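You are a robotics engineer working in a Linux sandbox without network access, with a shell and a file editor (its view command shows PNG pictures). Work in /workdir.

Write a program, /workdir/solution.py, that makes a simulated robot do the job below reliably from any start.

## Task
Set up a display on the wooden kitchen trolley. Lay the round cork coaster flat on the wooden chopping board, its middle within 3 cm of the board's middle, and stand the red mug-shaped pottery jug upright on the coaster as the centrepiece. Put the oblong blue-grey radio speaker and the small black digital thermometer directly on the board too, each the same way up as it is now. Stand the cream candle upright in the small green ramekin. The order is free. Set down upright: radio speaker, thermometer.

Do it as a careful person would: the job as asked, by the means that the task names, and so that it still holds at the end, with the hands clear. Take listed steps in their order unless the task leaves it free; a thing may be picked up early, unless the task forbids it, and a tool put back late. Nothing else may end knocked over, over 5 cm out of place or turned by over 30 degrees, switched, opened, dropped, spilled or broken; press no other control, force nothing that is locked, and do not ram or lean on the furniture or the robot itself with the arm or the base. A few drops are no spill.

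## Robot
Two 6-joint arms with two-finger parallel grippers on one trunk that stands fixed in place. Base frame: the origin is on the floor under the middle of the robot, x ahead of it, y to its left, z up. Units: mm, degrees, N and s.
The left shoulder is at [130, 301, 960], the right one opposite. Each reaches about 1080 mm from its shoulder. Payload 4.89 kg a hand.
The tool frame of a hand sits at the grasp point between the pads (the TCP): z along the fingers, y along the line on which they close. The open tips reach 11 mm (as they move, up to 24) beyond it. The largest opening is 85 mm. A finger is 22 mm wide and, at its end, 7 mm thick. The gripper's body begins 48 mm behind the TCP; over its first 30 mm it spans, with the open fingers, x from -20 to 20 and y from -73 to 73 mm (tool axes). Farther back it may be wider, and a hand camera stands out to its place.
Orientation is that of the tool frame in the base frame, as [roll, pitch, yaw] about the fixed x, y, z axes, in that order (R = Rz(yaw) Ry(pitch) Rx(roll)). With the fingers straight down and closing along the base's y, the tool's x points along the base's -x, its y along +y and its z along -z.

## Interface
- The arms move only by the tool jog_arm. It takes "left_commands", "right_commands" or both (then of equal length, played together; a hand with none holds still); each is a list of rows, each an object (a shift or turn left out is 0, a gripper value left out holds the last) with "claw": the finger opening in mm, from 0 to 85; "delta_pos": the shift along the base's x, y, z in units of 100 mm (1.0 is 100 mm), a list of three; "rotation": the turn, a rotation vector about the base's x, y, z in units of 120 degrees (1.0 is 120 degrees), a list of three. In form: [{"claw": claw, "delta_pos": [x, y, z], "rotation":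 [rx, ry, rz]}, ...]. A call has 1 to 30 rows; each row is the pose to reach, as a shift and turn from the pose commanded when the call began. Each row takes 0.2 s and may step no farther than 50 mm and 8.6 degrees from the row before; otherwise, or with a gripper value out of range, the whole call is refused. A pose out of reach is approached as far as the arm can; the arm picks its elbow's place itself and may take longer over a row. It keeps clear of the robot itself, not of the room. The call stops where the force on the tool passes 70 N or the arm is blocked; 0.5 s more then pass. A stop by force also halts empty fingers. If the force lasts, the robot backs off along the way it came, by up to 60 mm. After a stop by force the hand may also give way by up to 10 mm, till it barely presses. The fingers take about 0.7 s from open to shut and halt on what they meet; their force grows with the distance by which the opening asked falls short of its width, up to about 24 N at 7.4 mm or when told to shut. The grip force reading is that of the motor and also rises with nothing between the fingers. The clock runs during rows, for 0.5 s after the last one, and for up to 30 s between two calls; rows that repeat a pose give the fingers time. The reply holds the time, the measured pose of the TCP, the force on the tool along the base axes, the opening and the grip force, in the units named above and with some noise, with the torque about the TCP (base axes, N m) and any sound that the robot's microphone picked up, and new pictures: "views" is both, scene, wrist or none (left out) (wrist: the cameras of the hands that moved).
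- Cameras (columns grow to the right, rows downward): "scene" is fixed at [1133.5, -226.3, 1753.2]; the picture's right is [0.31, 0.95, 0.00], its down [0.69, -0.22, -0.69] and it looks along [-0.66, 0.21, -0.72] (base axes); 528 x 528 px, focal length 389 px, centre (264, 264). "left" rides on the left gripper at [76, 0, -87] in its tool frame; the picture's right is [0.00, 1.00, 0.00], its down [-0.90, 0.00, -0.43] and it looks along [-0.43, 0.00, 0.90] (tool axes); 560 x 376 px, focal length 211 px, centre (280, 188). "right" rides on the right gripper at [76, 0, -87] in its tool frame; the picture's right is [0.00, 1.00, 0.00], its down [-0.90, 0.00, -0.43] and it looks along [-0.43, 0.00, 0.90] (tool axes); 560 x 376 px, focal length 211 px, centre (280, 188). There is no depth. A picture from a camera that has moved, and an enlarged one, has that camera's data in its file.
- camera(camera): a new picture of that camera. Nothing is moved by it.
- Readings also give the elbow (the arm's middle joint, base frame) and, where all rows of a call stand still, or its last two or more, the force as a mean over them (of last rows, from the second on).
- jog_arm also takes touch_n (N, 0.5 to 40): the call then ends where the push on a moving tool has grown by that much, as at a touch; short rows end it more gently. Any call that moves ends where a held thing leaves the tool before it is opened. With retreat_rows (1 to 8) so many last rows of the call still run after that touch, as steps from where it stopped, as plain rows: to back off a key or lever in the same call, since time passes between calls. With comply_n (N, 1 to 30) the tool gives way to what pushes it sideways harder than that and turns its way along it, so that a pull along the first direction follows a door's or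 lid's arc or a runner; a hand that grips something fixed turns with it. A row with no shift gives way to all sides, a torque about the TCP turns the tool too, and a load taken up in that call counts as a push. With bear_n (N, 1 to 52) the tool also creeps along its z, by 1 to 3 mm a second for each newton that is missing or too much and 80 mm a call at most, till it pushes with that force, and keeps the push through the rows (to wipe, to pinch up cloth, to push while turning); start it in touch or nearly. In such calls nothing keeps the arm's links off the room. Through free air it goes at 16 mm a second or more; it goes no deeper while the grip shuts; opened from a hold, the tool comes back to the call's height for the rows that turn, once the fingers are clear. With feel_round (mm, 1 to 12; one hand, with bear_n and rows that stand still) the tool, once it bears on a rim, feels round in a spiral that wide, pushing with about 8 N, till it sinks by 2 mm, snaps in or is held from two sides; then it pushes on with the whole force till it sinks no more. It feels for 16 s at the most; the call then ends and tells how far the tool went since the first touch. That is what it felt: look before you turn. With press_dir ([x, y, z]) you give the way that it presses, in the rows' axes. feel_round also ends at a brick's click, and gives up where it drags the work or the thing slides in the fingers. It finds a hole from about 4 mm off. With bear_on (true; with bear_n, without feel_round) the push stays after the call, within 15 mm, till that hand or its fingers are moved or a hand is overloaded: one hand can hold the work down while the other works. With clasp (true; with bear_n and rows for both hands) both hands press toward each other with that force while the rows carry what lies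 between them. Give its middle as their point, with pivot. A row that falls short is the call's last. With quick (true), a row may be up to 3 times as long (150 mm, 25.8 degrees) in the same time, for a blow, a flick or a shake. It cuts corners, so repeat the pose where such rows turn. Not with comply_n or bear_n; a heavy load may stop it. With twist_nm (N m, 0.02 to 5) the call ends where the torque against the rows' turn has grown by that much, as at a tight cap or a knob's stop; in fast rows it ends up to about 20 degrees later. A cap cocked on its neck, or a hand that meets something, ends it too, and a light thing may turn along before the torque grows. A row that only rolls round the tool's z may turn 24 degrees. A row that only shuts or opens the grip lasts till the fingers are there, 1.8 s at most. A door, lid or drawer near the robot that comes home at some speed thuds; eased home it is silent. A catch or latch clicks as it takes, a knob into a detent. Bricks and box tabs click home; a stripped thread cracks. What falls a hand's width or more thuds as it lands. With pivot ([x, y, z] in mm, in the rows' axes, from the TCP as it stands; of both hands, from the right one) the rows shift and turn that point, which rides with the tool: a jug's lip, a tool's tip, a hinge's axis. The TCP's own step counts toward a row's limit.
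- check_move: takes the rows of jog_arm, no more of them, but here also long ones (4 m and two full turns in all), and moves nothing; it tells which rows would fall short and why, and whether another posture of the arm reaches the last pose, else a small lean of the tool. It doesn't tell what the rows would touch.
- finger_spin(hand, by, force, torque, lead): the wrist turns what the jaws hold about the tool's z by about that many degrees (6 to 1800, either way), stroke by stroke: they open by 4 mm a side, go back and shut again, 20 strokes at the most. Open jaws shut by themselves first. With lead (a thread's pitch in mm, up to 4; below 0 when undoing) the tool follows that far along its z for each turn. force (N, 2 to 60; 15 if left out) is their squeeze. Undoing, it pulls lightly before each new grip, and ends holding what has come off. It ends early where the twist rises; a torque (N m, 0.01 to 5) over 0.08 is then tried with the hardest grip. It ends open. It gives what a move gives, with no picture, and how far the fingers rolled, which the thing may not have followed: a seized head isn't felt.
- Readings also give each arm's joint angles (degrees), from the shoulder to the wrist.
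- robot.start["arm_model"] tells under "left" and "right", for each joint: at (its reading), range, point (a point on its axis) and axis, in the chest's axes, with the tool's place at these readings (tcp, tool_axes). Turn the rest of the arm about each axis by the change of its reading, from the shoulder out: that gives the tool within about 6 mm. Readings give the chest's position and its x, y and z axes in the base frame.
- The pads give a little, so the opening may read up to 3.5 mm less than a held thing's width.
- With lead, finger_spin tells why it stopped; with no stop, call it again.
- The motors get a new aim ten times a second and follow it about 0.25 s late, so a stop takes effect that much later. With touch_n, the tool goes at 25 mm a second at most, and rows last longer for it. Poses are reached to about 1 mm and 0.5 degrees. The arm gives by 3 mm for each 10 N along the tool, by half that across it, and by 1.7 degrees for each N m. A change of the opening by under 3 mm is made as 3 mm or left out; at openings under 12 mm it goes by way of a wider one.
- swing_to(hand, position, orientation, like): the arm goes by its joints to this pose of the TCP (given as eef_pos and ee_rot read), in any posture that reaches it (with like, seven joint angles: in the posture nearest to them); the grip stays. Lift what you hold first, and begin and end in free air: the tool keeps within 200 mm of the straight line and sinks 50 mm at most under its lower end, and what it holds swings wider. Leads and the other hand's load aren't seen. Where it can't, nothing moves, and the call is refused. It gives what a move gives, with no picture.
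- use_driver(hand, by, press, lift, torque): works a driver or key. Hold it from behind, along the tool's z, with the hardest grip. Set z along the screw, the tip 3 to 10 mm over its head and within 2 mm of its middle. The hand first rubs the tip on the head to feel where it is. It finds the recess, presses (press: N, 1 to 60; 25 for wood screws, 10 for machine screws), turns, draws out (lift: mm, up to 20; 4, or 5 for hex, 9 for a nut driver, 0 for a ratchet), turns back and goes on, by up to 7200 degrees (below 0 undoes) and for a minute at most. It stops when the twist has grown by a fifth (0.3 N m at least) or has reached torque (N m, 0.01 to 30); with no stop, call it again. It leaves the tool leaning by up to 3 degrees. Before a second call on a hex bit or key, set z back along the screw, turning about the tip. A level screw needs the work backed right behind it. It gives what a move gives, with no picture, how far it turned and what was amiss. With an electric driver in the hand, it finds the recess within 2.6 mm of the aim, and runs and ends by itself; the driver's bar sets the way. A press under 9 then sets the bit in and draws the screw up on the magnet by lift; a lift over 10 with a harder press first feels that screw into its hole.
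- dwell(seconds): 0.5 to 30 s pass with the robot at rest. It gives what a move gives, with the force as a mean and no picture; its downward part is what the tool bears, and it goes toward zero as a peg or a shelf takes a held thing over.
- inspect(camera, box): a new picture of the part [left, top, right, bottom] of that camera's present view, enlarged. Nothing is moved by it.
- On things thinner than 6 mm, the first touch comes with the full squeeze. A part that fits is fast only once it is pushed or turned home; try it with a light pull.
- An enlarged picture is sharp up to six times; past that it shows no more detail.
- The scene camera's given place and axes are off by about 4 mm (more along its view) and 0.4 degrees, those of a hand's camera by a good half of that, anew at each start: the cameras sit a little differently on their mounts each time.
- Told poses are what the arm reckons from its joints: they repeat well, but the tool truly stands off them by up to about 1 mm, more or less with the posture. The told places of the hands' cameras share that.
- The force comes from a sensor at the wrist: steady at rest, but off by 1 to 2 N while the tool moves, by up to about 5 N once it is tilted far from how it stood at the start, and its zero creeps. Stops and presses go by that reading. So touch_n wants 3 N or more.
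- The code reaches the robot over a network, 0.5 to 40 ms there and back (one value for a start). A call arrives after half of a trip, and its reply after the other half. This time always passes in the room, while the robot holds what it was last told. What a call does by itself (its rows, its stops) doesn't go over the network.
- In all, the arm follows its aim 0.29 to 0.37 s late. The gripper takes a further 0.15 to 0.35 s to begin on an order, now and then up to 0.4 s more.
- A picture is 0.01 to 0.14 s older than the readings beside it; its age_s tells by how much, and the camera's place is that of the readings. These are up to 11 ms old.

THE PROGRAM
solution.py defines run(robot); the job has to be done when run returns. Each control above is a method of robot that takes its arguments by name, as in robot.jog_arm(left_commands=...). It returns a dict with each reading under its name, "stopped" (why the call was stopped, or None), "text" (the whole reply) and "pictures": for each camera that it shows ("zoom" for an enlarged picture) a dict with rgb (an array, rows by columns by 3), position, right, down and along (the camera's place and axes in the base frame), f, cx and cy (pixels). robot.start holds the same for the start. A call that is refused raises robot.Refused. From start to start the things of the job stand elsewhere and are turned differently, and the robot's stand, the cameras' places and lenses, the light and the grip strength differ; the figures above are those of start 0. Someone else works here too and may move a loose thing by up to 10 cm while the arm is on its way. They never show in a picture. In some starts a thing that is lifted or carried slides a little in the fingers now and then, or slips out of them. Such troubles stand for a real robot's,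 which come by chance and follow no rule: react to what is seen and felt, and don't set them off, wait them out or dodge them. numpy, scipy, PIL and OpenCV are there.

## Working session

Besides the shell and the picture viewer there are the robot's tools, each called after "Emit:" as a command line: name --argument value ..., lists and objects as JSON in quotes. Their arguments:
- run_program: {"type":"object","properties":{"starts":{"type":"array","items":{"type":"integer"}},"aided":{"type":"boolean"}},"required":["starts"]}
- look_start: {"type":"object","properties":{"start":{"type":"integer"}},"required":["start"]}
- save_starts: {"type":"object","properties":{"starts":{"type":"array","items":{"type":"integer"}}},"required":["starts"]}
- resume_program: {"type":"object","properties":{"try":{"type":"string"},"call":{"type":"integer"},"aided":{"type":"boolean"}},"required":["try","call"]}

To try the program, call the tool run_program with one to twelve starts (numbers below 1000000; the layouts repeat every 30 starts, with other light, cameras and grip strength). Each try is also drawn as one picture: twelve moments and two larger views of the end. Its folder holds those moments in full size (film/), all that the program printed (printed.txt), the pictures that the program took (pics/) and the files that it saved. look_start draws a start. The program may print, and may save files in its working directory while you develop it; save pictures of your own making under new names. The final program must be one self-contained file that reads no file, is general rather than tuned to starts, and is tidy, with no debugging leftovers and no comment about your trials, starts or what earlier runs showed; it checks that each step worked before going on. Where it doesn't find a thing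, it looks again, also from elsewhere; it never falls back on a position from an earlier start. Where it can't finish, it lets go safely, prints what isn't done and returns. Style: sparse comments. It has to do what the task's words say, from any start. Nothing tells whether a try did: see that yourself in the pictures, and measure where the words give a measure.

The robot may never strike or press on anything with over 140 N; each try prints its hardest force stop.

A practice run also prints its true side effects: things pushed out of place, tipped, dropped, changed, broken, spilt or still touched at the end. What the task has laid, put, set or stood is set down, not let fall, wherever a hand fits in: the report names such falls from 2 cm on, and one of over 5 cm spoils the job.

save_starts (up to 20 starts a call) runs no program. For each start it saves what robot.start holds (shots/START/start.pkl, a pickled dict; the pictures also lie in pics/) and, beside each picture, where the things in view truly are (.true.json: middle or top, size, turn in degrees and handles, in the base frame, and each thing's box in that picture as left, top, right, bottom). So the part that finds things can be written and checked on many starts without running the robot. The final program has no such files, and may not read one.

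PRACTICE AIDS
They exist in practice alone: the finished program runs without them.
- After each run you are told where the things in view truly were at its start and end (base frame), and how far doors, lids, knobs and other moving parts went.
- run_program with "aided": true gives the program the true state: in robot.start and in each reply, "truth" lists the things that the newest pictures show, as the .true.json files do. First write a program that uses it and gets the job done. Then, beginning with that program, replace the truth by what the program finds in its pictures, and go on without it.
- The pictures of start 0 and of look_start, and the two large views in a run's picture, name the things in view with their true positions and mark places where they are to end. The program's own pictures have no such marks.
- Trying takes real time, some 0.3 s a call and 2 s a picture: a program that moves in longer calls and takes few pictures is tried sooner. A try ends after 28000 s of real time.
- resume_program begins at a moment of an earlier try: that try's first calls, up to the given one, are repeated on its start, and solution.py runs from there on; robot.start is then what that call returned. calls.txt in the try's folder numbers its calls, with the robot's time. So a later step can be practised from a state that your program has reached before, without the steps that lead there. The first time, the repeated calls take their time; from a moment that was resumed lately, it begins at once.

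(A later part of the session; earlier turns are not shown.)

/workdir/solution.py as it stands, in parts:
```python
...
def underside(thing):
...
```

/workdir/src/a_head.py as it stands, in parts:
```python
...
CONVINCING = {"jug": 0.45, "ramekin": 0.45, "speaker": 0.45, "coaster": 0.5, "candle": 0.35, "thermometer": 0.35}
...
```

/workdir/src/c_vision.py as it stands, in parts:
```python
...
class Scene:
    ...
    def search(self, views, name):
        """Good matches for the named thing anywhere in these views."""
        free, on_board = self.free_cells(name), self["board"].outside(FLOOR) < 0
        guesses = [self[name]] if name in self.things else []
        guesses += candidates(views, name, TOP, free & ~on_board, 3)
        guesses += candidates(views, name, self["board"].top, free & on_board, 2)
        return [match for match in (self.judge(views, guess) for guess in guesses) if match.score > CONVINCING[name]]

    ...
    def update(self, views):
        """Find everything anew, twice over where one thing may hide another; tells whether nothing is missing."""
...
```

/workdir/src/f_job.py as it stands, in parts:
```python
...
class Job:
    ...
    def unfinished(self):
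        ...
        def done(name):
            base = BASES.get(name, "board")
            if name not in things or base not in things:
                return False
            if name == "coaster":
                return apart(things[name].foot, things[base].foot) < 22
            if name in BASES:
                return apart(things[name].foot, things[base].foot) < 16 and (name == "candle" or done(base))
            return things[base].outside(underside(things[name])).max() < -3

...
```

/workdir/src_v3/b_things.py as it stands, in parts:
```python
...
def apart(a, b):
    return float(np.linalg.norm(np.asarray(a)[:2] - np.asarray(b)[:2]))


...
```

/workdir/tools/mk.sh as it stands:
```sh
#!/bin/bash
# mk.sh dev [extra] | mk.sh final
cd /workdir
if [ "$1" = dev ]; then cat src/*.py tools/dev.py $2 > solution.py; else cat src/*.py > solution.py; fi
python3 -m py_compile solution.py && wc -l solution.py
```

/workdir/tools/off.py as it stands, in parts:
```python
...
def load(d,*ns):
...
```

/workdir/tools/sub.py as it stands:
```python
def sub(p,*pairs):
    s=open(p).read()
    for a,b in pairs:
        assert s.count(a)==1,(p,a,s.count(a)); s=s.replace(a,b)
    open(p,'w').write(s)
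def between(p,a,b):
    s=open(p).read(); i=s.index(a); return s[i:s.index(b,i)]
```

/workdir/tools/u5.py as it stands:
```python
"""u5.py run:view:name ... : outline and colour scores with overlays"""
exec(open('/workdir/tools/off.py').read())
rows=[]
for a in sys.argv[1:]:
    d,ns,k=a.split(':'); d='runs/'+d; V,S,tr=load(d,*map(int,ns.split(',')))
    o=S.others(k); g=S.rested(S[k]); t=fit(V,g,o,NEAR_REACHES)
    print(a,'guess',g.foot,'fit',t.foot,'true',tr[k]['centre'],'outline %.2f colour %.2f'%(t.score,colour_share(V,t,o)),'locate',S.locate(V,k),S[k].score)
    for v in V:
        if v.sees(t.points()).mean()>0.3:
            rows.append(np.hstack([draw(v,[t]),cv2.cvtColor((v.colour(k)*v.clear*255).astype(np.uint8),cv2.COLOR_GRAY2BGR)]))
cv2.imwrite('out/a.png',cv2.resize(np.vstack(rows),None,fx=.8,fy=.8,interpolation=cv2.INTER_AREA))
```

```bash
cd /workdir && tools/mk.sh dev
```

```text
1369 solution.py
```

Emit:
run_program --starts '[110,354,273,269,302,333,212,242]' --aided true

```text
start 110: the program ran to its end; ended at 440 s after 258 calls; force stops 0; side effects: none; picture: runs/031_start110/film.png
truly, at the start (base frame, mm): cork coaster middle [815.0, 150.0, 902.0], turned 0.0 degrees; chopping board middle [559.0, 256.0, 909.0], turned -2.0 degrees; pottery jug middle [820.0, 321.0, 950.0], turned 90.0 degrees; radio speaker middle [470.0, 545.0, 931.0], turned 0.0 degrees; room thermometer middle [409.0, 455.0, 927.0], turned 96.0 degrees; candle middle [520.0, 450.0, 950.0], turned 0.0 degrees; ramekin middle [628.0, 519.0, 922.0], turned -133.0 degrees; cocoa sachet middle [735.0, 511.0, 971.0], turned -69.0 degrees; cocoa sachet middle [748.0, 540.0, 974.0], turned -159.0 degrees; cocoa sachet middle [764.0, 498.0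, 974.0], turned 21.0 degrees; cocoa sachet middle [777.0, 527.0, 971.0], turned 111.0 degrees; sachet tin middle [756.0, 519.0, 957.0], turned -2.0 degrees; onion middle [763.0, 427.0, 932.0], turned 0.0 degrees
truly, at the end (base frame, mm): cork coaster middle [559.0, 257.0, 920.0], turned 1.0 degrees; chopping board middle [559.0, 256.0, 909.0], turned -2.0 degrees; pottery jug middle [558.0, 278.0, 973.0], turned 87.0 degrees; radio speaker middle [420.0, 261.0, 949.0], turned 88.0 degrees; room thermometer middle [703.0, 181.0, 945.0], turned 88.0 degrees; candle middle [629.0, 519.0, 955.0], turned 0.0 degrees; ramekin middle [628.0, 519.0, 922.0], turned -133.0 degrees
truly, parts that move: kitchen trolley drawer slides from 0 (shut) to 280 (open) mm: 0 at the start, 0 to 0 on the way, 0 at the end
The display is set up.

start 354: the program ran to its end; ended at 434 s after 258 calls; force stops 0; side effects: none; picture: runs/031_start354/film.png
truly, at the start (base frame, mm): cork coaster middle [815.0, 100.0, 902.0], turned 0.0 degrees; chopping board middle [490.0, 168.0, 909.0], turned 6.0 degrees; pottery jug middle [820.0, 271.0, 950.0], turned 90.0 degrees; radio speaker middle [463.0, 478.0, 931.0], turned 175.0 degrees; room thermometer middle [415.0, 382.0, 927.0], turned -169.0 degrees; candle middle [490.0, 396.0, 950.0], turned 163.0 degrees; ramekin middle [644.0, 388.0, 922.0], turned 0.0 degrees; cocoa sachet middle [735.0, 461.0, 971.0], turned -69.0 degrees; cocoa sachet middle [748.0, 490.0, 974.0], turned -159.0 degrees; cocoa sachet middle [764.0, 448.0, 974.0], turned 21.0 degrees; sachet tin middle [756.0, 469.0, 957.0], turned -2.0 degrees; cocoa sachet middle [777.0, 477.0, 971.0], turned 111.0 degrees; onion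 middle [763.0, 377.0, 932.0], turned 0.0 degrees
truly, at the end (base frame, mm): cork coaster middle [490.0, 169.0, 920.0], turned 1.0 degrees; chopping board middle [490.0, 168.0, 909.0], turned 6.0 degrees; pottery jug middle [489.0, 192.0, 973.0], turned 91.0 degrees; radio speaker middle [352.0, 156.0, 949.0], turned 96.0 degrees; room thermometer middle [646.0, 116.0, 945.0], turned -84.0 degrees; candle middle [644.0, 389.0, 955.0], turned 163.0 degrees; ramekin middle [644.0, 388.0, 922.0], turned 0.0 degrees; wooden turner middle [935.0, 415.0, 1042.0], turned -126.0 degrees; wooden spoon middle [914.0, 450.0, 1043.0], turned -180.0 degrees; cocoa sachet middle [764.0, 448.0, 974.0], turned 21.0 degrees; cocoa sachet middle [735.0, 461.0, 971.0], turned -69.0 degrees; cocoa sachet middle [748.0, 490.0, 974.0], turned -159.0 degrees; cocoa sachet middle [777.0, 477.0, 971.0], turned 111.0 degrees; onion middle [763.0, 377.0, 932.0], turned 0.0 degrees; sachet tin middle [756.0, 469.0, 957.0], turned -2.0 degrees; white wine bottle middle [1012.0, 335.0, 1050.0], turned 25.0 degrees
truly, parts that move: kitchen trolley drawer slides from 0 (shut) to 280 (open) mm: 0 at the start, 0 to 0 on the way, 0 at the end
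The display is set up.

start 273: the program ran to its end; ended at 430 s after 248 calls; force stops 0; side effects: none; picture: runs/031_start273/film.png
truly, at the start (base frame, mm): cork coaster middle [815.0, 100.0, 902.0], turned 0.0 degrees; chopping board middle [559.0, 206.0, 909.0], turned -2.0 degrees; pottery jug middle [820.0, 271.0, 950.0], turned 90.0 degrees; radio speaker middle [470.0, 495.0, 931.0], turned 0.0 degrees; room thermometer middle [459.0, 413.0, 927.0], turned 103.0 degrees; candle middle [520.0, 400.0, 950.0], turned 0.0 degrees; ramekin middle [630.0, 464.0, 922.0], turned 71.0 degrees; cocoa sachet middle [735.0, 461.0, 971.0], turned -69.0 degrees; cocoa sachet middle [748.0, 490.0, 974.0], turned -159.0 degrees; cocoa sachet middle [764.0, 448.0, 974.0], turned 21.0 degrees; sachet tin middle [756.0, 469.0, 957.0], turned -2.0 degrees; cocoa sachet middle [777.0, 477.0, 971.0], turned 111.0 degrees
truly, at the end (base frame, mm): cork coaster middle [560.0, 205.0, 920.0], turned 1.0 degrees; chopping board middle [559.0, 206.0, 909.0], turned -2.0 degrees; pottery jug middle [558.0, 226.0, 973.0], turned 90.0 degrees; radio speaker middle [419.0, 210.0, 949.0], turned 88.0 degrees; room thermometer middle [702.0, 131.0, 945.0], turned 88.0 degrees; candle middle [631.0, 465.0, 955.0], turned 0.0 degrees; ramekin middle [630.0, 464.0, 922.0], turned 71.0 degrees
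truly, parts that move: kitchen trolley drawer slides from 0 (shut) to 280 (open) mm: 0 at the start, 0 to 0 on the way, 0 at the end
The display is set up.

start 269: the program ran to its end; ended at 421 s after 254 calls; force stops 0; side effects: none; picture: runs/031_start269/film.png
truly, at the start (base frame, mm): cork coaster middle [815.0, 100.0, 902.0], turned 0.0 degrees; chopping board middle [559.0, 206.0, 909.0], turned -2.0 degrees; pottery jug middle [820.0, 271.0, 950.0], turned 90.0 degrees; radio speaker middle [470.0, 495.0, 931.0], turned 0.0 degrees; room thermometer middle [391.0, 418.0, 927.0], turned 8.0 degrees; candle middle [520.0, 400.0, 950.0], turned 0.0 degrees; ramekin middle [637.0, 458.0, 922.0], turned 109.0 degrees; cocoa sachet middle [735.0, 461.0, 971.0], turned -69.0 degrees; cocoa sachet middle [748.0, 490.0, 974.0], turned -159.0 degrees; cocoa sachet middle [764.0, 448.0, 974.0], turned 21.0 degrees; sachet tin middle [756.0, 469.0, 957.0], turned -2.0 degrees; cocoa sachet middle [777.0, 477.0, 971.0], turned 111.0 degrees; onion middle [763.0, 377.0, 932.0], turned 0.0 degrees; kitchen trolley drawer middle [590.0, 209.0, 804.0], slid to 0.0 (shut 0.0, open 280.0)
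truly, at the end (base frame, mm): cork coaster middle [559.0, 208.0, 920.0], turned 1.0 degrees; chopping board middle [559.0, 206.0, 909.0], turned -2.0 degrees; pottery jug middle [558.0, 230.0, 973.0], turned 91.0 degrees; radio speaker middle [423.0, 212.0, 949.0], turned 88.0 degrees; room thermometer middle [707.0, 133.0, 945.0], turned 88.0 degrees; candle middle [637.0, 460.0, 955.0], turned 1.0 degrees; ramekin middle [637.0, 458.0, 922.0], turned 109.0 degrees
truly, parts that move: kitchen trolley drawer slides from 0 (shut) to 280 (open) mm: 0 at the start, 0 to 0 on the way, 0 at the end
The display is set up.

start 302: the program ran to its end; ended at 405 s after 233 calls; force stops 0; side effects: none; picture: runs/031_start302/film.png
truly, at the start (base frame, mm): cork coaster middle [765.0, 150.0, 902.0], turned 0.0 degrees; chopping board middle [509.0, 256.0, 909.0], turned -2.0 degrees; pottery jug middle [770.0, 321.0, 950.0], turned 90.0 degrees; radio speaker middle [349.0, 508.0, 931.0], turned 50.0 degrees; room thermometer middle [277.0, 313.0, 927.0], turned 89.0 degrees; candle middle [502.0, 463.0, 950.0], turned -97.0 degrees; ramekin middle [590.0, 490.0, 922.0], turned 0.0 degrees; cocoa sachet middle [685.0, 511.0, 971.0], turned -69.0 degrees; cocoa sachet middle [698.0, 540.0, 974.0], turned -159.0 degrees; cocoa sachet middle [714.0, 498.0, 974.0], turned 21.0 degrees; sachet tin middle [706.0, 519.0, 957.0], turned -2.0 degrees; cocoa sachet middle [727.0, 527.0, 971.0], turned 111.0 degrees; onion middle [713.0, 427.0, 932.0], turned 0.0 degrees; wooden spoon middle [864.0, 500.0, 1043.0], turned -180.0 degrees; kitchen trolley drawer middle [540.0, 259.0, 804.0], slid to 0.0 (shut 0.0, open 280.0); wooden turner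 middle [885.0, 465.0, 1042.0], turned -126.0 degrees
truly, at the end (base frame, mm): cork coaster middle [509.0, 255.0, 920.0], turned 2.0 degrees; chopping board middle [509.0, 256.0, 909.0], turned -2.0 degrees; pottery jug middle [507.0, 275.0, 973.0], turned 93.0 degrees; radio speaker middle [649.0, 249.0, 949.0], turned 88.0 degrees; room thermometer middle [328.0, 310.0, 945.0], turned 90.0 degrees; candle middle [592.0, 491.0, 955.0], turned -98.0 degrees; ramekin middle [590.0, 490.0, 922.0], turned 0.0 degrees; wooden turner middle [885.0, 465.0, 1042.0], turned -126.0 degrees; wooden spoon middle [864.0, 500.0, 1043.0], turned -180.0 degrees; cocoa sachet middle [714.0, 498.0, 974.0], turned 21.0 degrees; cocoa sachet middle [685.0, 511.0, 971.0], turned -69.0 degrees; nylon spoon middle [885.0, 535.0, 1039.0], turned 120.0 degrees; onion middle [714.0, 427.0, 932.0], turned 0.0 degrees; cocoa sachet middle [727.0, 527.0, 971.0], turned 111.0 degrees; cocoa sachet middle [698.0, 540.0, 974.0], turned -159.0 degrees; white wine bottle middle [962.0, 385.0, 1050.0], turned 25.0 degrees
truly, parts that move: kitchen trolley drawer slides from 0 (shut) to 280 (open) mm: 0 at the start, 0 to 0 on the way, 0 at the end
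Looking again: the thermometer slides too far in the fingers.
The display is set up.

start 333: the program ran to its end; ended at 415 s after 250 calls; force stops 0; side effects: none; picture: runs/031_start333/film.png
truly, at the start (base frame, mm): cork coaster middle [815.0, 100.0, 902.0], turned 0.0 degrees; chopping board middle [559.0, 206.0, 909.0], turned -2.0 degrees; pottery jug middle [820.0, 271.0, 950.0], turned 90.0 degrees; radio speaker middle [470.0, 495.0, 931.0], turned 0.0 degrees; room thermometer middle [459.0, 413.0, 927.0], turned 103.0 degrees; candle middle [520.0, 400.0, 950.0], turned 0.0 degrees; ramekin middle [630.0, 464.0, 922.0], turned 71.0 degrees; cocoa sachet middle [735.0, 461.0, 971.0], turned -69.0 degrees; cocoa sachet middle [748.0, 490.0, 974.0], turned -159.0 degrees; cocoa sachet middle [764.0, 448.0, 974.0], turned 21.0 degrees; sachet tin middle [756.0, 469.0, 957.0], turned -2.0 degrees; kitchen trolley drawer middle [590.0, 209.0, 804.0], slid to 0.0 (shut 0.0, open 280.0); cocoa sachet middle [777.0, 477.0, 971.0], turned 111.0 degrees; onion middle [763.0, 377.0, 932.0], turned 0.0 degrees
truly, at the end (base frame, mm): cork coaster middle [559.0, 207.0, 920.0], turned 1.0 degrees; chopping board middle [559.0, 206.0, 909.0], turned -2.0 degrees; pottery jug middle [560.0, 230.0, 973.0], turned 90.0 degrees; radio speaker middle [423.0, 209.0, 949.0], turned 88.0 degrees; room thermometer middle [706.0, 132.0, 945.0], turned 88.0 degrees; candle middle [631.0, 466.0, 955.0], turned 0.0 degrees; ramekin middle [630.0, 464.0, 922.0], turned 71.0 degrees
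truly, parts that move: kitchen trolley drawer slides from 0 (shut) to 280 (open) mm: 0 at the start, 0 to 0 on the way, 0 at the end
The display is set up.

start 212: the program ran to its end; ended at 411 s after 242 calls; force stops 0; side effects: none; picture: runs/031_start212/film.png
truly, at the start (base frame, mm): cork coaster middle [765.0, 150.0, 902.0], turned 0.0 degrees; chopping board middle [509.0, 256.0, 909.0], turned -2.0 degrees; pottery jug middle [770.0, 321.0, 950.0], turned 90.0 degrees; radio speaker middle [349.0, 508.0, 931.0], turned 50.0 degrees; room thermometer middle [277.0, 313.0, 927.0], turned 89.0 degrees; candle middle [502.0, 463.0, 950.0], turned -97.0 degrees; ramekin middle [590.0, 490.0, 922.0], turned 0.0 degrees; cocoa sachet middle [685.0, 511.0, 971.0], turned -69.0 degrees; cocoa sachet middle [698.0, 540.0, 974.0], turned -159.0 degrees; cocoa sachet middle [714.0, 498.0, 974.0], turned 21.0 degrees; cocoa sachet middle [727.0, 527.0, 971.0], turned 111.0 degrees; sachet tin middle [706.0, 519.0, 957.0], turned -2.0 degrees; onion middle [713.0, 427.0, 932.0], turned 0.0 degrees
truly, at the end (base frame, mm): cork coaster middle [510.0, 256.0, 920.0], turned 1.0 degrees; chopping board middle [509.0, 256.0, 909.0], turned -2.0 degrees; pottery jug middle [510.0, 278.0, 973.0], turned 91.0 degrees; radio speaker middle [371.0, 260.0, 949.0], turned 88.0 degrees; room thermometer middle [653.0, 180.0, 945.0], turned 88.0 degrees; candle middle [591.0, 493.0, 955.0], turned -98.0 degrees; ramekin middle [590.0, 490.0, 922.0], turned 0.0 degrees; wooden turner middle [885.0, 465.0, 1042.0], turned -126.0 degrees; wooden spoon middle [926.0, 464.0, 1043.0], turned -60.0 degrees; cocoa sachet middle [714.0, 498.0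, 974.0], turned 21.0 degrees; cocoa sachet middle [685.0, 511.0, 971.0], turned -69.0 degrees; onion middle [714.0, 427.0, 932.0], turned 0.0 degrees; cocoa sachet middle [727.0, 527.0, 971.0], turned 111.0 degrees; cocoa sachet middle [698.0, 540.0, 974.0], turned -159.0 degrees; white wine bottle middle [962.0, 385.0, 1050.0], turned 25.0 degrees; sachet tin middle [706.0, 519.0, 957.0], turned -2.0 degrees
truly, parts that move: kitchen trolley drawer slides from 0 (shut) to 280 (open) mm: 0 at the start, 0 to 0 on the way, 0 at the end
The display is set up.

start 242: the program ran to its end; ended at 416 s after 242 calls; force stops 0; side effects: none; picture: runs/031_start242/film.png
truly, at the start (base frame, mm): cork coaster middle [765.0, 150.0, 902.0], turned 0.0 degrees; chopping board middle [509.0, 256.0, 909.0], turned -2.0 degrees; pottery jug middle [770.0, 321.0, 950.0], turned 90.0 degrees; radio speaker middle [349.0, 508.0, 931.0], turned 50.0 degrees; room thermometer middle [277.0, 313.0, 927.0], turned 89.0 degrees; candle middle [502.0, 463.0, 950.0], turned -97.0 degrees; ramekin middle [590.0, 490.0, 922.0], turned 0.0 degrees; cocoa sachet middle [685.0, 511.0, 971.0], turned -69.0 degrees; cocoa sachet middle [698.0, 540.0, 974.0], turned -159.0 degrees
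truly, at the end (base frame, mm): cork coaster middle [510.0, 256.0, 920.0], turned 1.0 degrees; chopping board middle [509.0, 256.0, 909.0], turned -2.0 degrees; pottery jug middle [508.0, 279.0, 973.0], turned 91.0 degrees; radio speaker middle [374.0, 259.0, 949.0], turned 88.0 degrees; room thermometer middle [656.0, 180.0, 945.0], turned 88.0 degrees; candle middle [591.0, 491.0, 955.0], turned -98.0 degrees; ramekin middle [590.0, 490.0, 922.0], turned 0.0 degrees; cocoa sachet middle [714.0, 498.0, 974.0], turned 21.0 degrees; cocoa sachet middle [685.0, 511.0, 971.0], turned -69.0 degrees; onion middle [714.0, 427.0, 932.0], turned 0.0 degrees; cocoa sachet middle [727.0, 527.0, 971.0], turned 111.0 degrees; cocoa sachet middle [698.0, 540.0, 974.0], turned -159.0 degrees; white wine bottle middle [962.0, 385.0, 1050.0], turned 25.0 degrees; sachet tin middle [706.0, 519.0, 957.0], turned -2.0 degrees
truly, parts that move: kitchen trolley drawer slides from 0 (shut) to 280 (open) mm: 0 at the start, 0 to 0 on the way, 0 at the end
The display is set up.
```

```bash
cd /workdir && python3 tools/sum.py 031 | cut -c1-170
```

```text
== runs/031_start110 258  440.0 END cpu 67 low can0.48 Hca0.53
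     26   56.5   HAND candle fit 0.73 slide [0. 0. 0.] true [-3.2  0.1] err [ 3.2 -0.1] tilt 0
== runs/031_start212 242  411.1 END cpu 65 low can0.44 the0.47
== runs/031_start242 242  416.3 END cpu 70 low can0.44 the0.38
== runs/031_start269 254  420.7 END cpu 64 low can0.51
== runs/031_start273 248  430.0 END cpu 71 low 
     26   56.3   HAND candle fit 0.78 slide [ 0.  -0.8  0. ] true [-3.3 -0.5] err [ 3.3 -0.2] tilt 0
== runs/031_start302 233  405.1 END cpu 72 low can0.52 the0.46 Hju0.53
    109  221.8   HAND thermometer fit 0.86 slide [ 0. 24.  1.] true [ 2.3 22.8] err [-1.6  1.2] tilt 0
    109  221.8 TROUBLE lift the thermometer slides too far in the fingers
    196  354.7   HAND jug fit 0.63 slide [-1.5 15.8 -0.8] true [-0.5 16.2] err [-1.5 -0.3] tilt 1
== runs/031_start333 250  415.2 END cpu 68 low can0.45
    171  304.3   HAND speaker fit 0.94 slide [0. 0. 0.] true [3.  0.4] err [-3.  -0.4] tilt 0
    175  309.8   HAND speaker fit 0.92 slide [-1.8 26.8 -0.8] true [ 0.9 26.9] err [-3.  -0.2] tilt 0
== runs/031_start354 258  433.5 END cpu 67 low 
```

View /workdir/runs/031_start302/film.png

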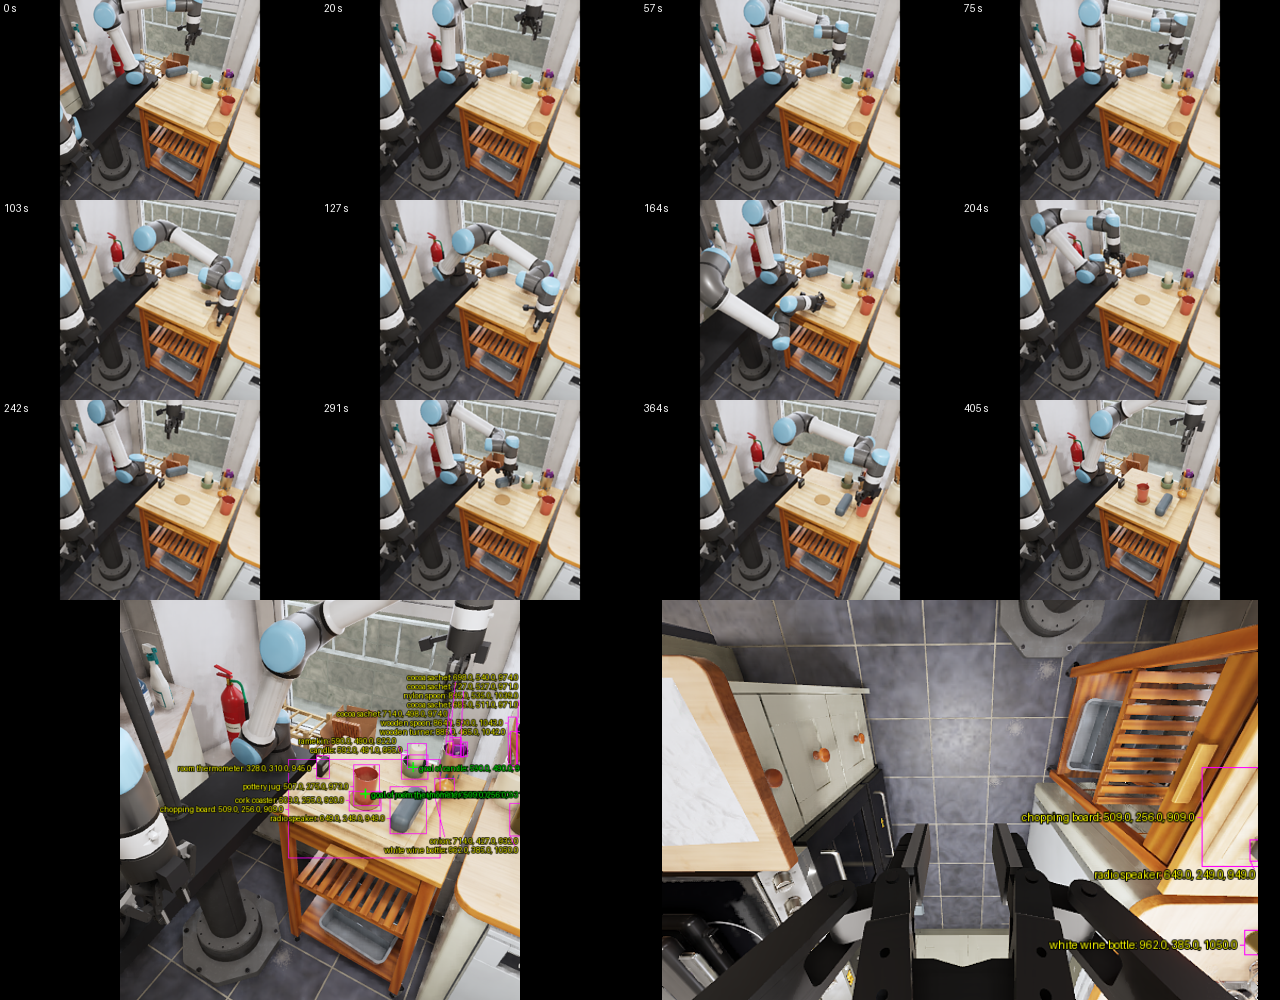

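```bash
cd /workdir && for s in 242 212 302; do grep "LOC. True thermometer" runs/031_start$s/log.txt | cut -c1-110; done; grep picture runs/031_start242/log.txt | head -4; python3 tools/u5.py 031_start242:$(grep picture runs/031_start242/log.txt | awk '{print $1}' | awk '$1>50' | head -0)$(grep -B40 "LOC2 True thermometer" runs/031_start242/log.txt | grep picture | awk '{print $1}' | tail -2 | paste -sd,):thermometer
```

```text
 13   24.3   LOC4 True thermometer  [276.7 311.5 900. ] yaw 90 score 0.38 err [-0.3 -1.5] 1
 45   86.4   LOC2 True thermometer  [274.5 311.2 900. ] yaw 90 score 0.50 err [-2.5 -1.8] 1
 96  197.5   LOC2 True thermometer  [274.6 311.3 900. ] yaw 89 score 0.51 err [-2.4 -1.7] -0
 99  210.7   LOC1 True thermometer  [277.7 311.1 900. ] yaw 89 score 0.72 err [ 0.7 -1.9] 0
102  216.4   LOC1 True thermometer  [277.6 311.7 900. ] yaw 90 score 0.79 err [ 0.6 -1.3] 1
154  280.8   LOC2 True thermometer  [656.6 178.4 918. ] yaw 89 score 0.59 err [ 0.6 -1.6] 1
198  348.4   LOC2 True thermometer  [656.7 178.2 918. ] yaw 90 score 0.56 err [ 0.7 -1.8] 2
242  416.3   LOC2 True thermometer  [657.  178.1 918. ] yaw 89 score 0.62 err [ 1.  -1.9] 1
 13   23.2   LOC4 True thermometer  [274.7 313.8 900. ] yaw 90 score 0.49 err [-2.3  0.8] 1
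 45   85.6   LOC2 True thermometer  [274.6 313.8 900. ] yaw 90 score 0.47 err [-2.4  0.8] 1
 96  195.6   LOC2 True thermometer  [274.4 313.6 900. ] yaw 90 score 0.51 err [-2.6  0.6] 1
 99  208.4   LOC1 True thermometer  [275.6 313.9 900. ] yaw 89 score 0.70 err [-1.4  0.9] -0
102  214.0   LOC1 True thermometer  [275.5 314.7 900. ] yaw 90 score 0.78 err [-1.5  1.7] 1
154  278.4   LOC2 True thermometer  [651.1 180.9 918. ] yaw 90 score 0.66 err [-1.9  0.9] 2
198  345.3   LOC2 True thermometer  [651.3 180.9 918. ] yaw 89 score 0.69 err [-1.7  0.9] 1
242  411.1   LOC2 True thermometer  [651.1 181.  918. ] yaw 89 score 0.72 err [-1.9  1. ] 1
 13   22.5   LOC4 True thermometer  [277.2 311.6 900. ] yaw 89 score 0.46 err [ 0.2 -1.4] 0
 45   83.2   LOC2 True thermometer  [276.8 311.6 900. ] yaw 94 score 0.53 err [-0.2 -1.4] 5
 96  193.2   LOC2 True thermometer  [277.3 311.1 900. ] yaw 89 score 0.48 err [ 0.3 -1.9] 0
 99  206.7   LOC1 True thermometer  [278.3 312.4 900. ] yaw 89 score 0.68 err [ 1.3 -0.6] -0
102  213.4   LOC1 True thermometer  [277.9 313.3 900. ] yaw 90 score 0.77 err [0.9 0.3] 1
127  245.1   LOC2 True thermometer  [329.7 308.4 918. ] yaw 90 score 0.93 err [ 1.7 -1.6] 0
183  329.7   LOC2 True thermometer  [329.6 308.6 918. ] yaw 90 score 0.94 err [ 1.6 -1.4] 0
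233  405.1   LOC2 True thermometer  [329.5 308.6 918. ] yaw 89 score 0.93 err [ 1.5 -1.4] -1
  6    9.8   picture v006
  8   12.9   picture v008
 10   16.9   picture v010
 13   24.3   picture v013
031_start242:240,242:thermometer guess [656.65 178.23 918.  ] fit [656.96 178.06 918.  ] true [656.0, 180.0, 945.0] outline 0.97 colour 0.63 locate True 0.6164947
```

```bash
cd /workdir && python3 tools/u5.py 031_start242:6,8,10,13:thermometer
```

```text
Traceback (most recent call last):
  File "/workdir/tools/u5.py", line 6, in <module>
    o=S.others(k); g=S.rested(S[k]); t=fit(V,g,o,NEAR_REACHES)
                              ~^^^
  File "<string>", line 492, in __getitem__
KeyError: 'thermometer'
```

View /workdir/out/a.png

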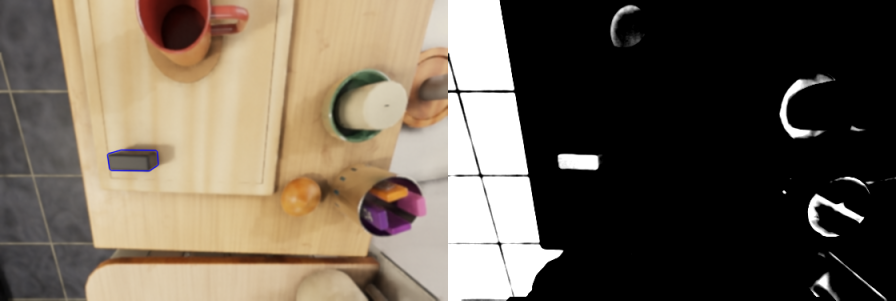

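```bash
cd /workdir && sed -i 's/^    o=S.others(k); g=/    if k not in S.things: S.update(V)\n    o=S.others(k); g=/' tools/u5.py && python3 tools/u5.py 031_start242:6,8,10,13:thermometer; cat > tools/u9.py <<'EOF'
"""true and best false scores for a thing in first surveys"""
exec(open('/workdir/tools/off.py').read())
import multiprocessing as mp; cv2.setNumThreads(1); k=sys.argv[2]; exec(sys.argv[1])
def one(d):
    ns=sorted(int(f[-7:-4]) for f in glob.glob(d+'/v*.pkl'))[:4]; V,S,tr=load(d,*ns); S.update(V); S.things.pop(k,None); S.things.pop('tin',0); S.things.pop('onion',0)
    keep=CONVINCING[k]; CONVINCING[k]=-1; M=S.search(V,k); CONVINCING[k]=keep
    return round(float(max([t.score for t in M if apart(t.foot,tr[k]['centre'])<8],default=0)),2),round(float(max([t.score for t in M if apart(t.foot,tr[k]['centre'])>20],default=0)),2),d[5:]
with mp.Pool(2) as P: R=P.map(one,sorted(glob.glob('runs/01[5-7]*')+glob.glob('runs/031*')))
print('true',sorted(R)[:6]); print('false',sorted(R,key=lambda r:-r[1])[:6])
EOF
python3 tools/u9.py '' thermometer
```

```text
031_start242:6,8,10,13:thermometer guess [276.66 311.46 900.  ] fit [276.66 311.5  900.  ] true [277.0, 313.0, 927.0] outline 0.71 colour 0.53 locate True 0.37805724
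true [(0.38, 0.0, '031_start242'), (0.46, 0.0, '031_start302'), (0.46, 0.21, '015_start2'), (0.49, 0.18, '031_start212'), (0.52, 0.37, '015_start4'), (0.57, 0.12, '016_start16')]
false [(0.52, 0.37, '015_start4'), (0.61, 0.29, '017_start29'), (0.81, 0.29, '017_start69'), (0.66, 0.28, '017_start26'), (0.63, 0.27, '016_start24'), (0.62, 0.26, '017_start30')]
```

View /workdir/out/a.png

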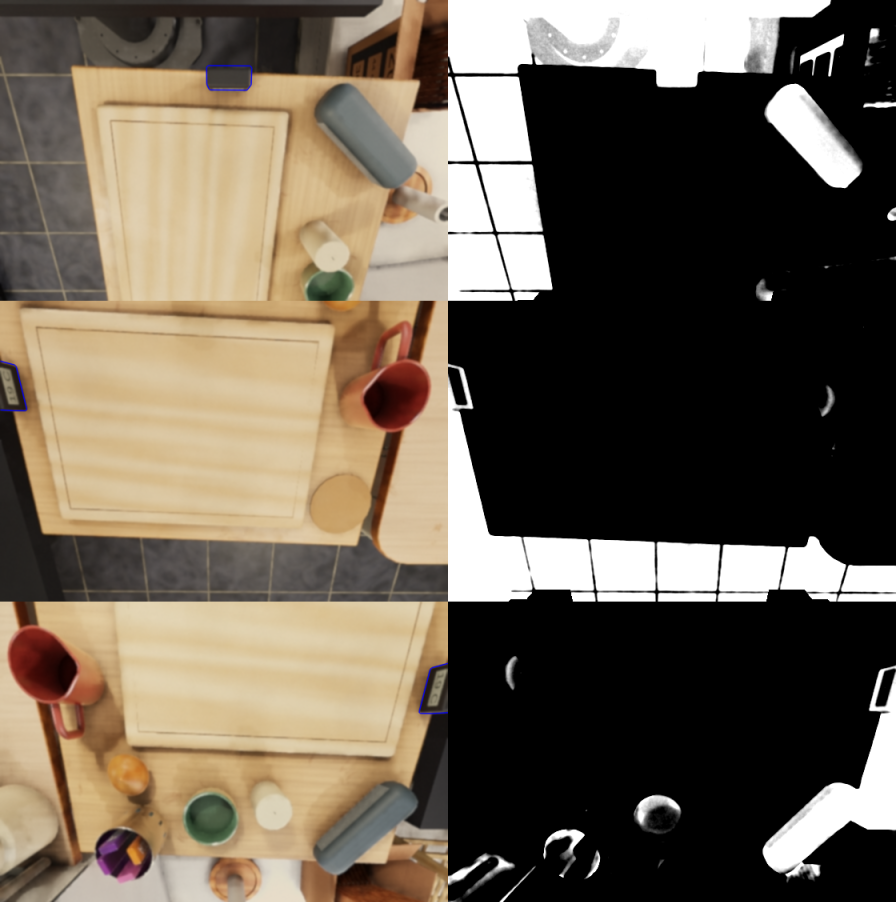

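```bash
cd /workdir && python3 - <<'EOF'
exec(open('tools/sub.py').read())
sub('src/f_job.py',('underside(things[name])).max() < -3','underside(things[name])).max() < -6'))
EOF
tools/mk.sh final; python3 - <<'EOF'
import ast,re,collections
s=open('/workdir/solution.py').read(); t=ast.parse(s)
names=[n.name for n in ast.walk(t) if isinstance(n,(ast.FunctionDef,ast.ClassDef))]+[x.id for n in t.body if isinstance(n,ast.Assign) for x in ast.walk(n.targets[0]) if isinstance(x,ast.Name)]
print('unused',[n for n in set(names) if len(re.findall(r'\b%s\b'%n,s))<2]); print('longest',max(map(len,s.split('\n'))))
print([l for l in s.split('\n') if '#' in l or 'print(' in l or 'open(' in l or 'truth' in l])
EOF
sed -n '/^@dataclass$/,$p' src/c_vision.py | sed -n 1,48p
```

```text
1281 solution.py
unused ['__getitem__']
longest 129
['# ---------------------------------------------------------------- things', '# ---------------------------------------------------------------- vision', 'def footprint(shape, yaw):', '        distance = footprint(shape, yaw)', '# ---------------------------------------------------------------- motion', '# ---------------------------------------------------------------- planning', '        self.thing, self.grip, self.imprint = thing, grip, Imprint(view, thing, others)', '# ---------------------------------------------------------------- the job', '                print(f"Looking again: {trouble}.")', '    print("Not done: " + ", ".join(todo) if todo else "The display is set up.")']
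@dataclass
class Camera:
    """The left hand's camera: the error of its mount, and the gains that undo its exposure and colour cast."""
    mount: np.ndarray
    gains: np.ndarray = None


def unclipped(rgb, clipped, tone):
    """Fill in the channels that the camera has clipped, as they would be on a thing of this tone."""
    return rgb + clipped * ((rgb / tone).max(-1, keepdims=True) * tone - rgb)


def hsv(rgb):
    return cv2.split(cv2.cvtColor(rgb, cv2.COLOR_RGB2HSV))


class View:
    """A picture from the left hand, balanced on the wood's colour."""

    def __init__(self, picture, tcp, tool, gap, camera):
        self.mount, self.tcp, self.tool = camera.mount, tcp, tool
        self.origin = np.array(picture["position"], float)
        self.axes = np.column_stack([picture[k] for k in ("right", "down", "along")])
        self.f, self.centre = picture["f"], np.array([picture["cx"], picture["cy"]]) - 0.5
        raw = cv2.GaussianBlur(picture["rgb"].astype(np.float32) / 255, (0, 0), 0.7)
        self.clipped, self.glare = ramp(raw, 0.97, 0.99), ramp(raw.min(2), 0.8, 0.92)
        self.colours = {}
        self.clear = np.ones(raw.shape[:2], np.float32)
        for low, high in hand_boxes(gap)[:8]:
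            corners = box_points(np.array(low) - 3, np.array(high) + 3, 1e3)
            corners[:, 1] = np.sign(high[1]) * np.maximum(np.abs(corners[:, 1]), 0.4 * gap)
            corners[:, 2] = np.maximum(corners[:, 2], -60)
            cv2.fillConvexPoly(self.clear, cv2.convexHull(self.project(tcp + corners @ tool.T).astype(np.int32)), 0)
        if camera.gains is None:
            plan, valid = self.plan(raw, TOP)
            board = np.median(plan[valid & MIDDLE], axis=0)
            camera.gains = BOARD_TONE / unclipped(board, board > 0.98, RAW_BOARD_TONE)
        self.rgb = raw * camera.gains
        filled = unclipped(self.rgb, self.clipped, WOOD)
        h, s, v = hsv(filled)
        wood = (h > 24) & (h < 52) & (s > 0.2) & (s < 0.6) & (v > 0.5)
        if wood.mean() > 0.03:
            self.rgb *= WOOD / np.median(filled[wood], axis=0)

    @property
    def eye(self):
        return self.origin + self.axes @ self.mount[:3]
```

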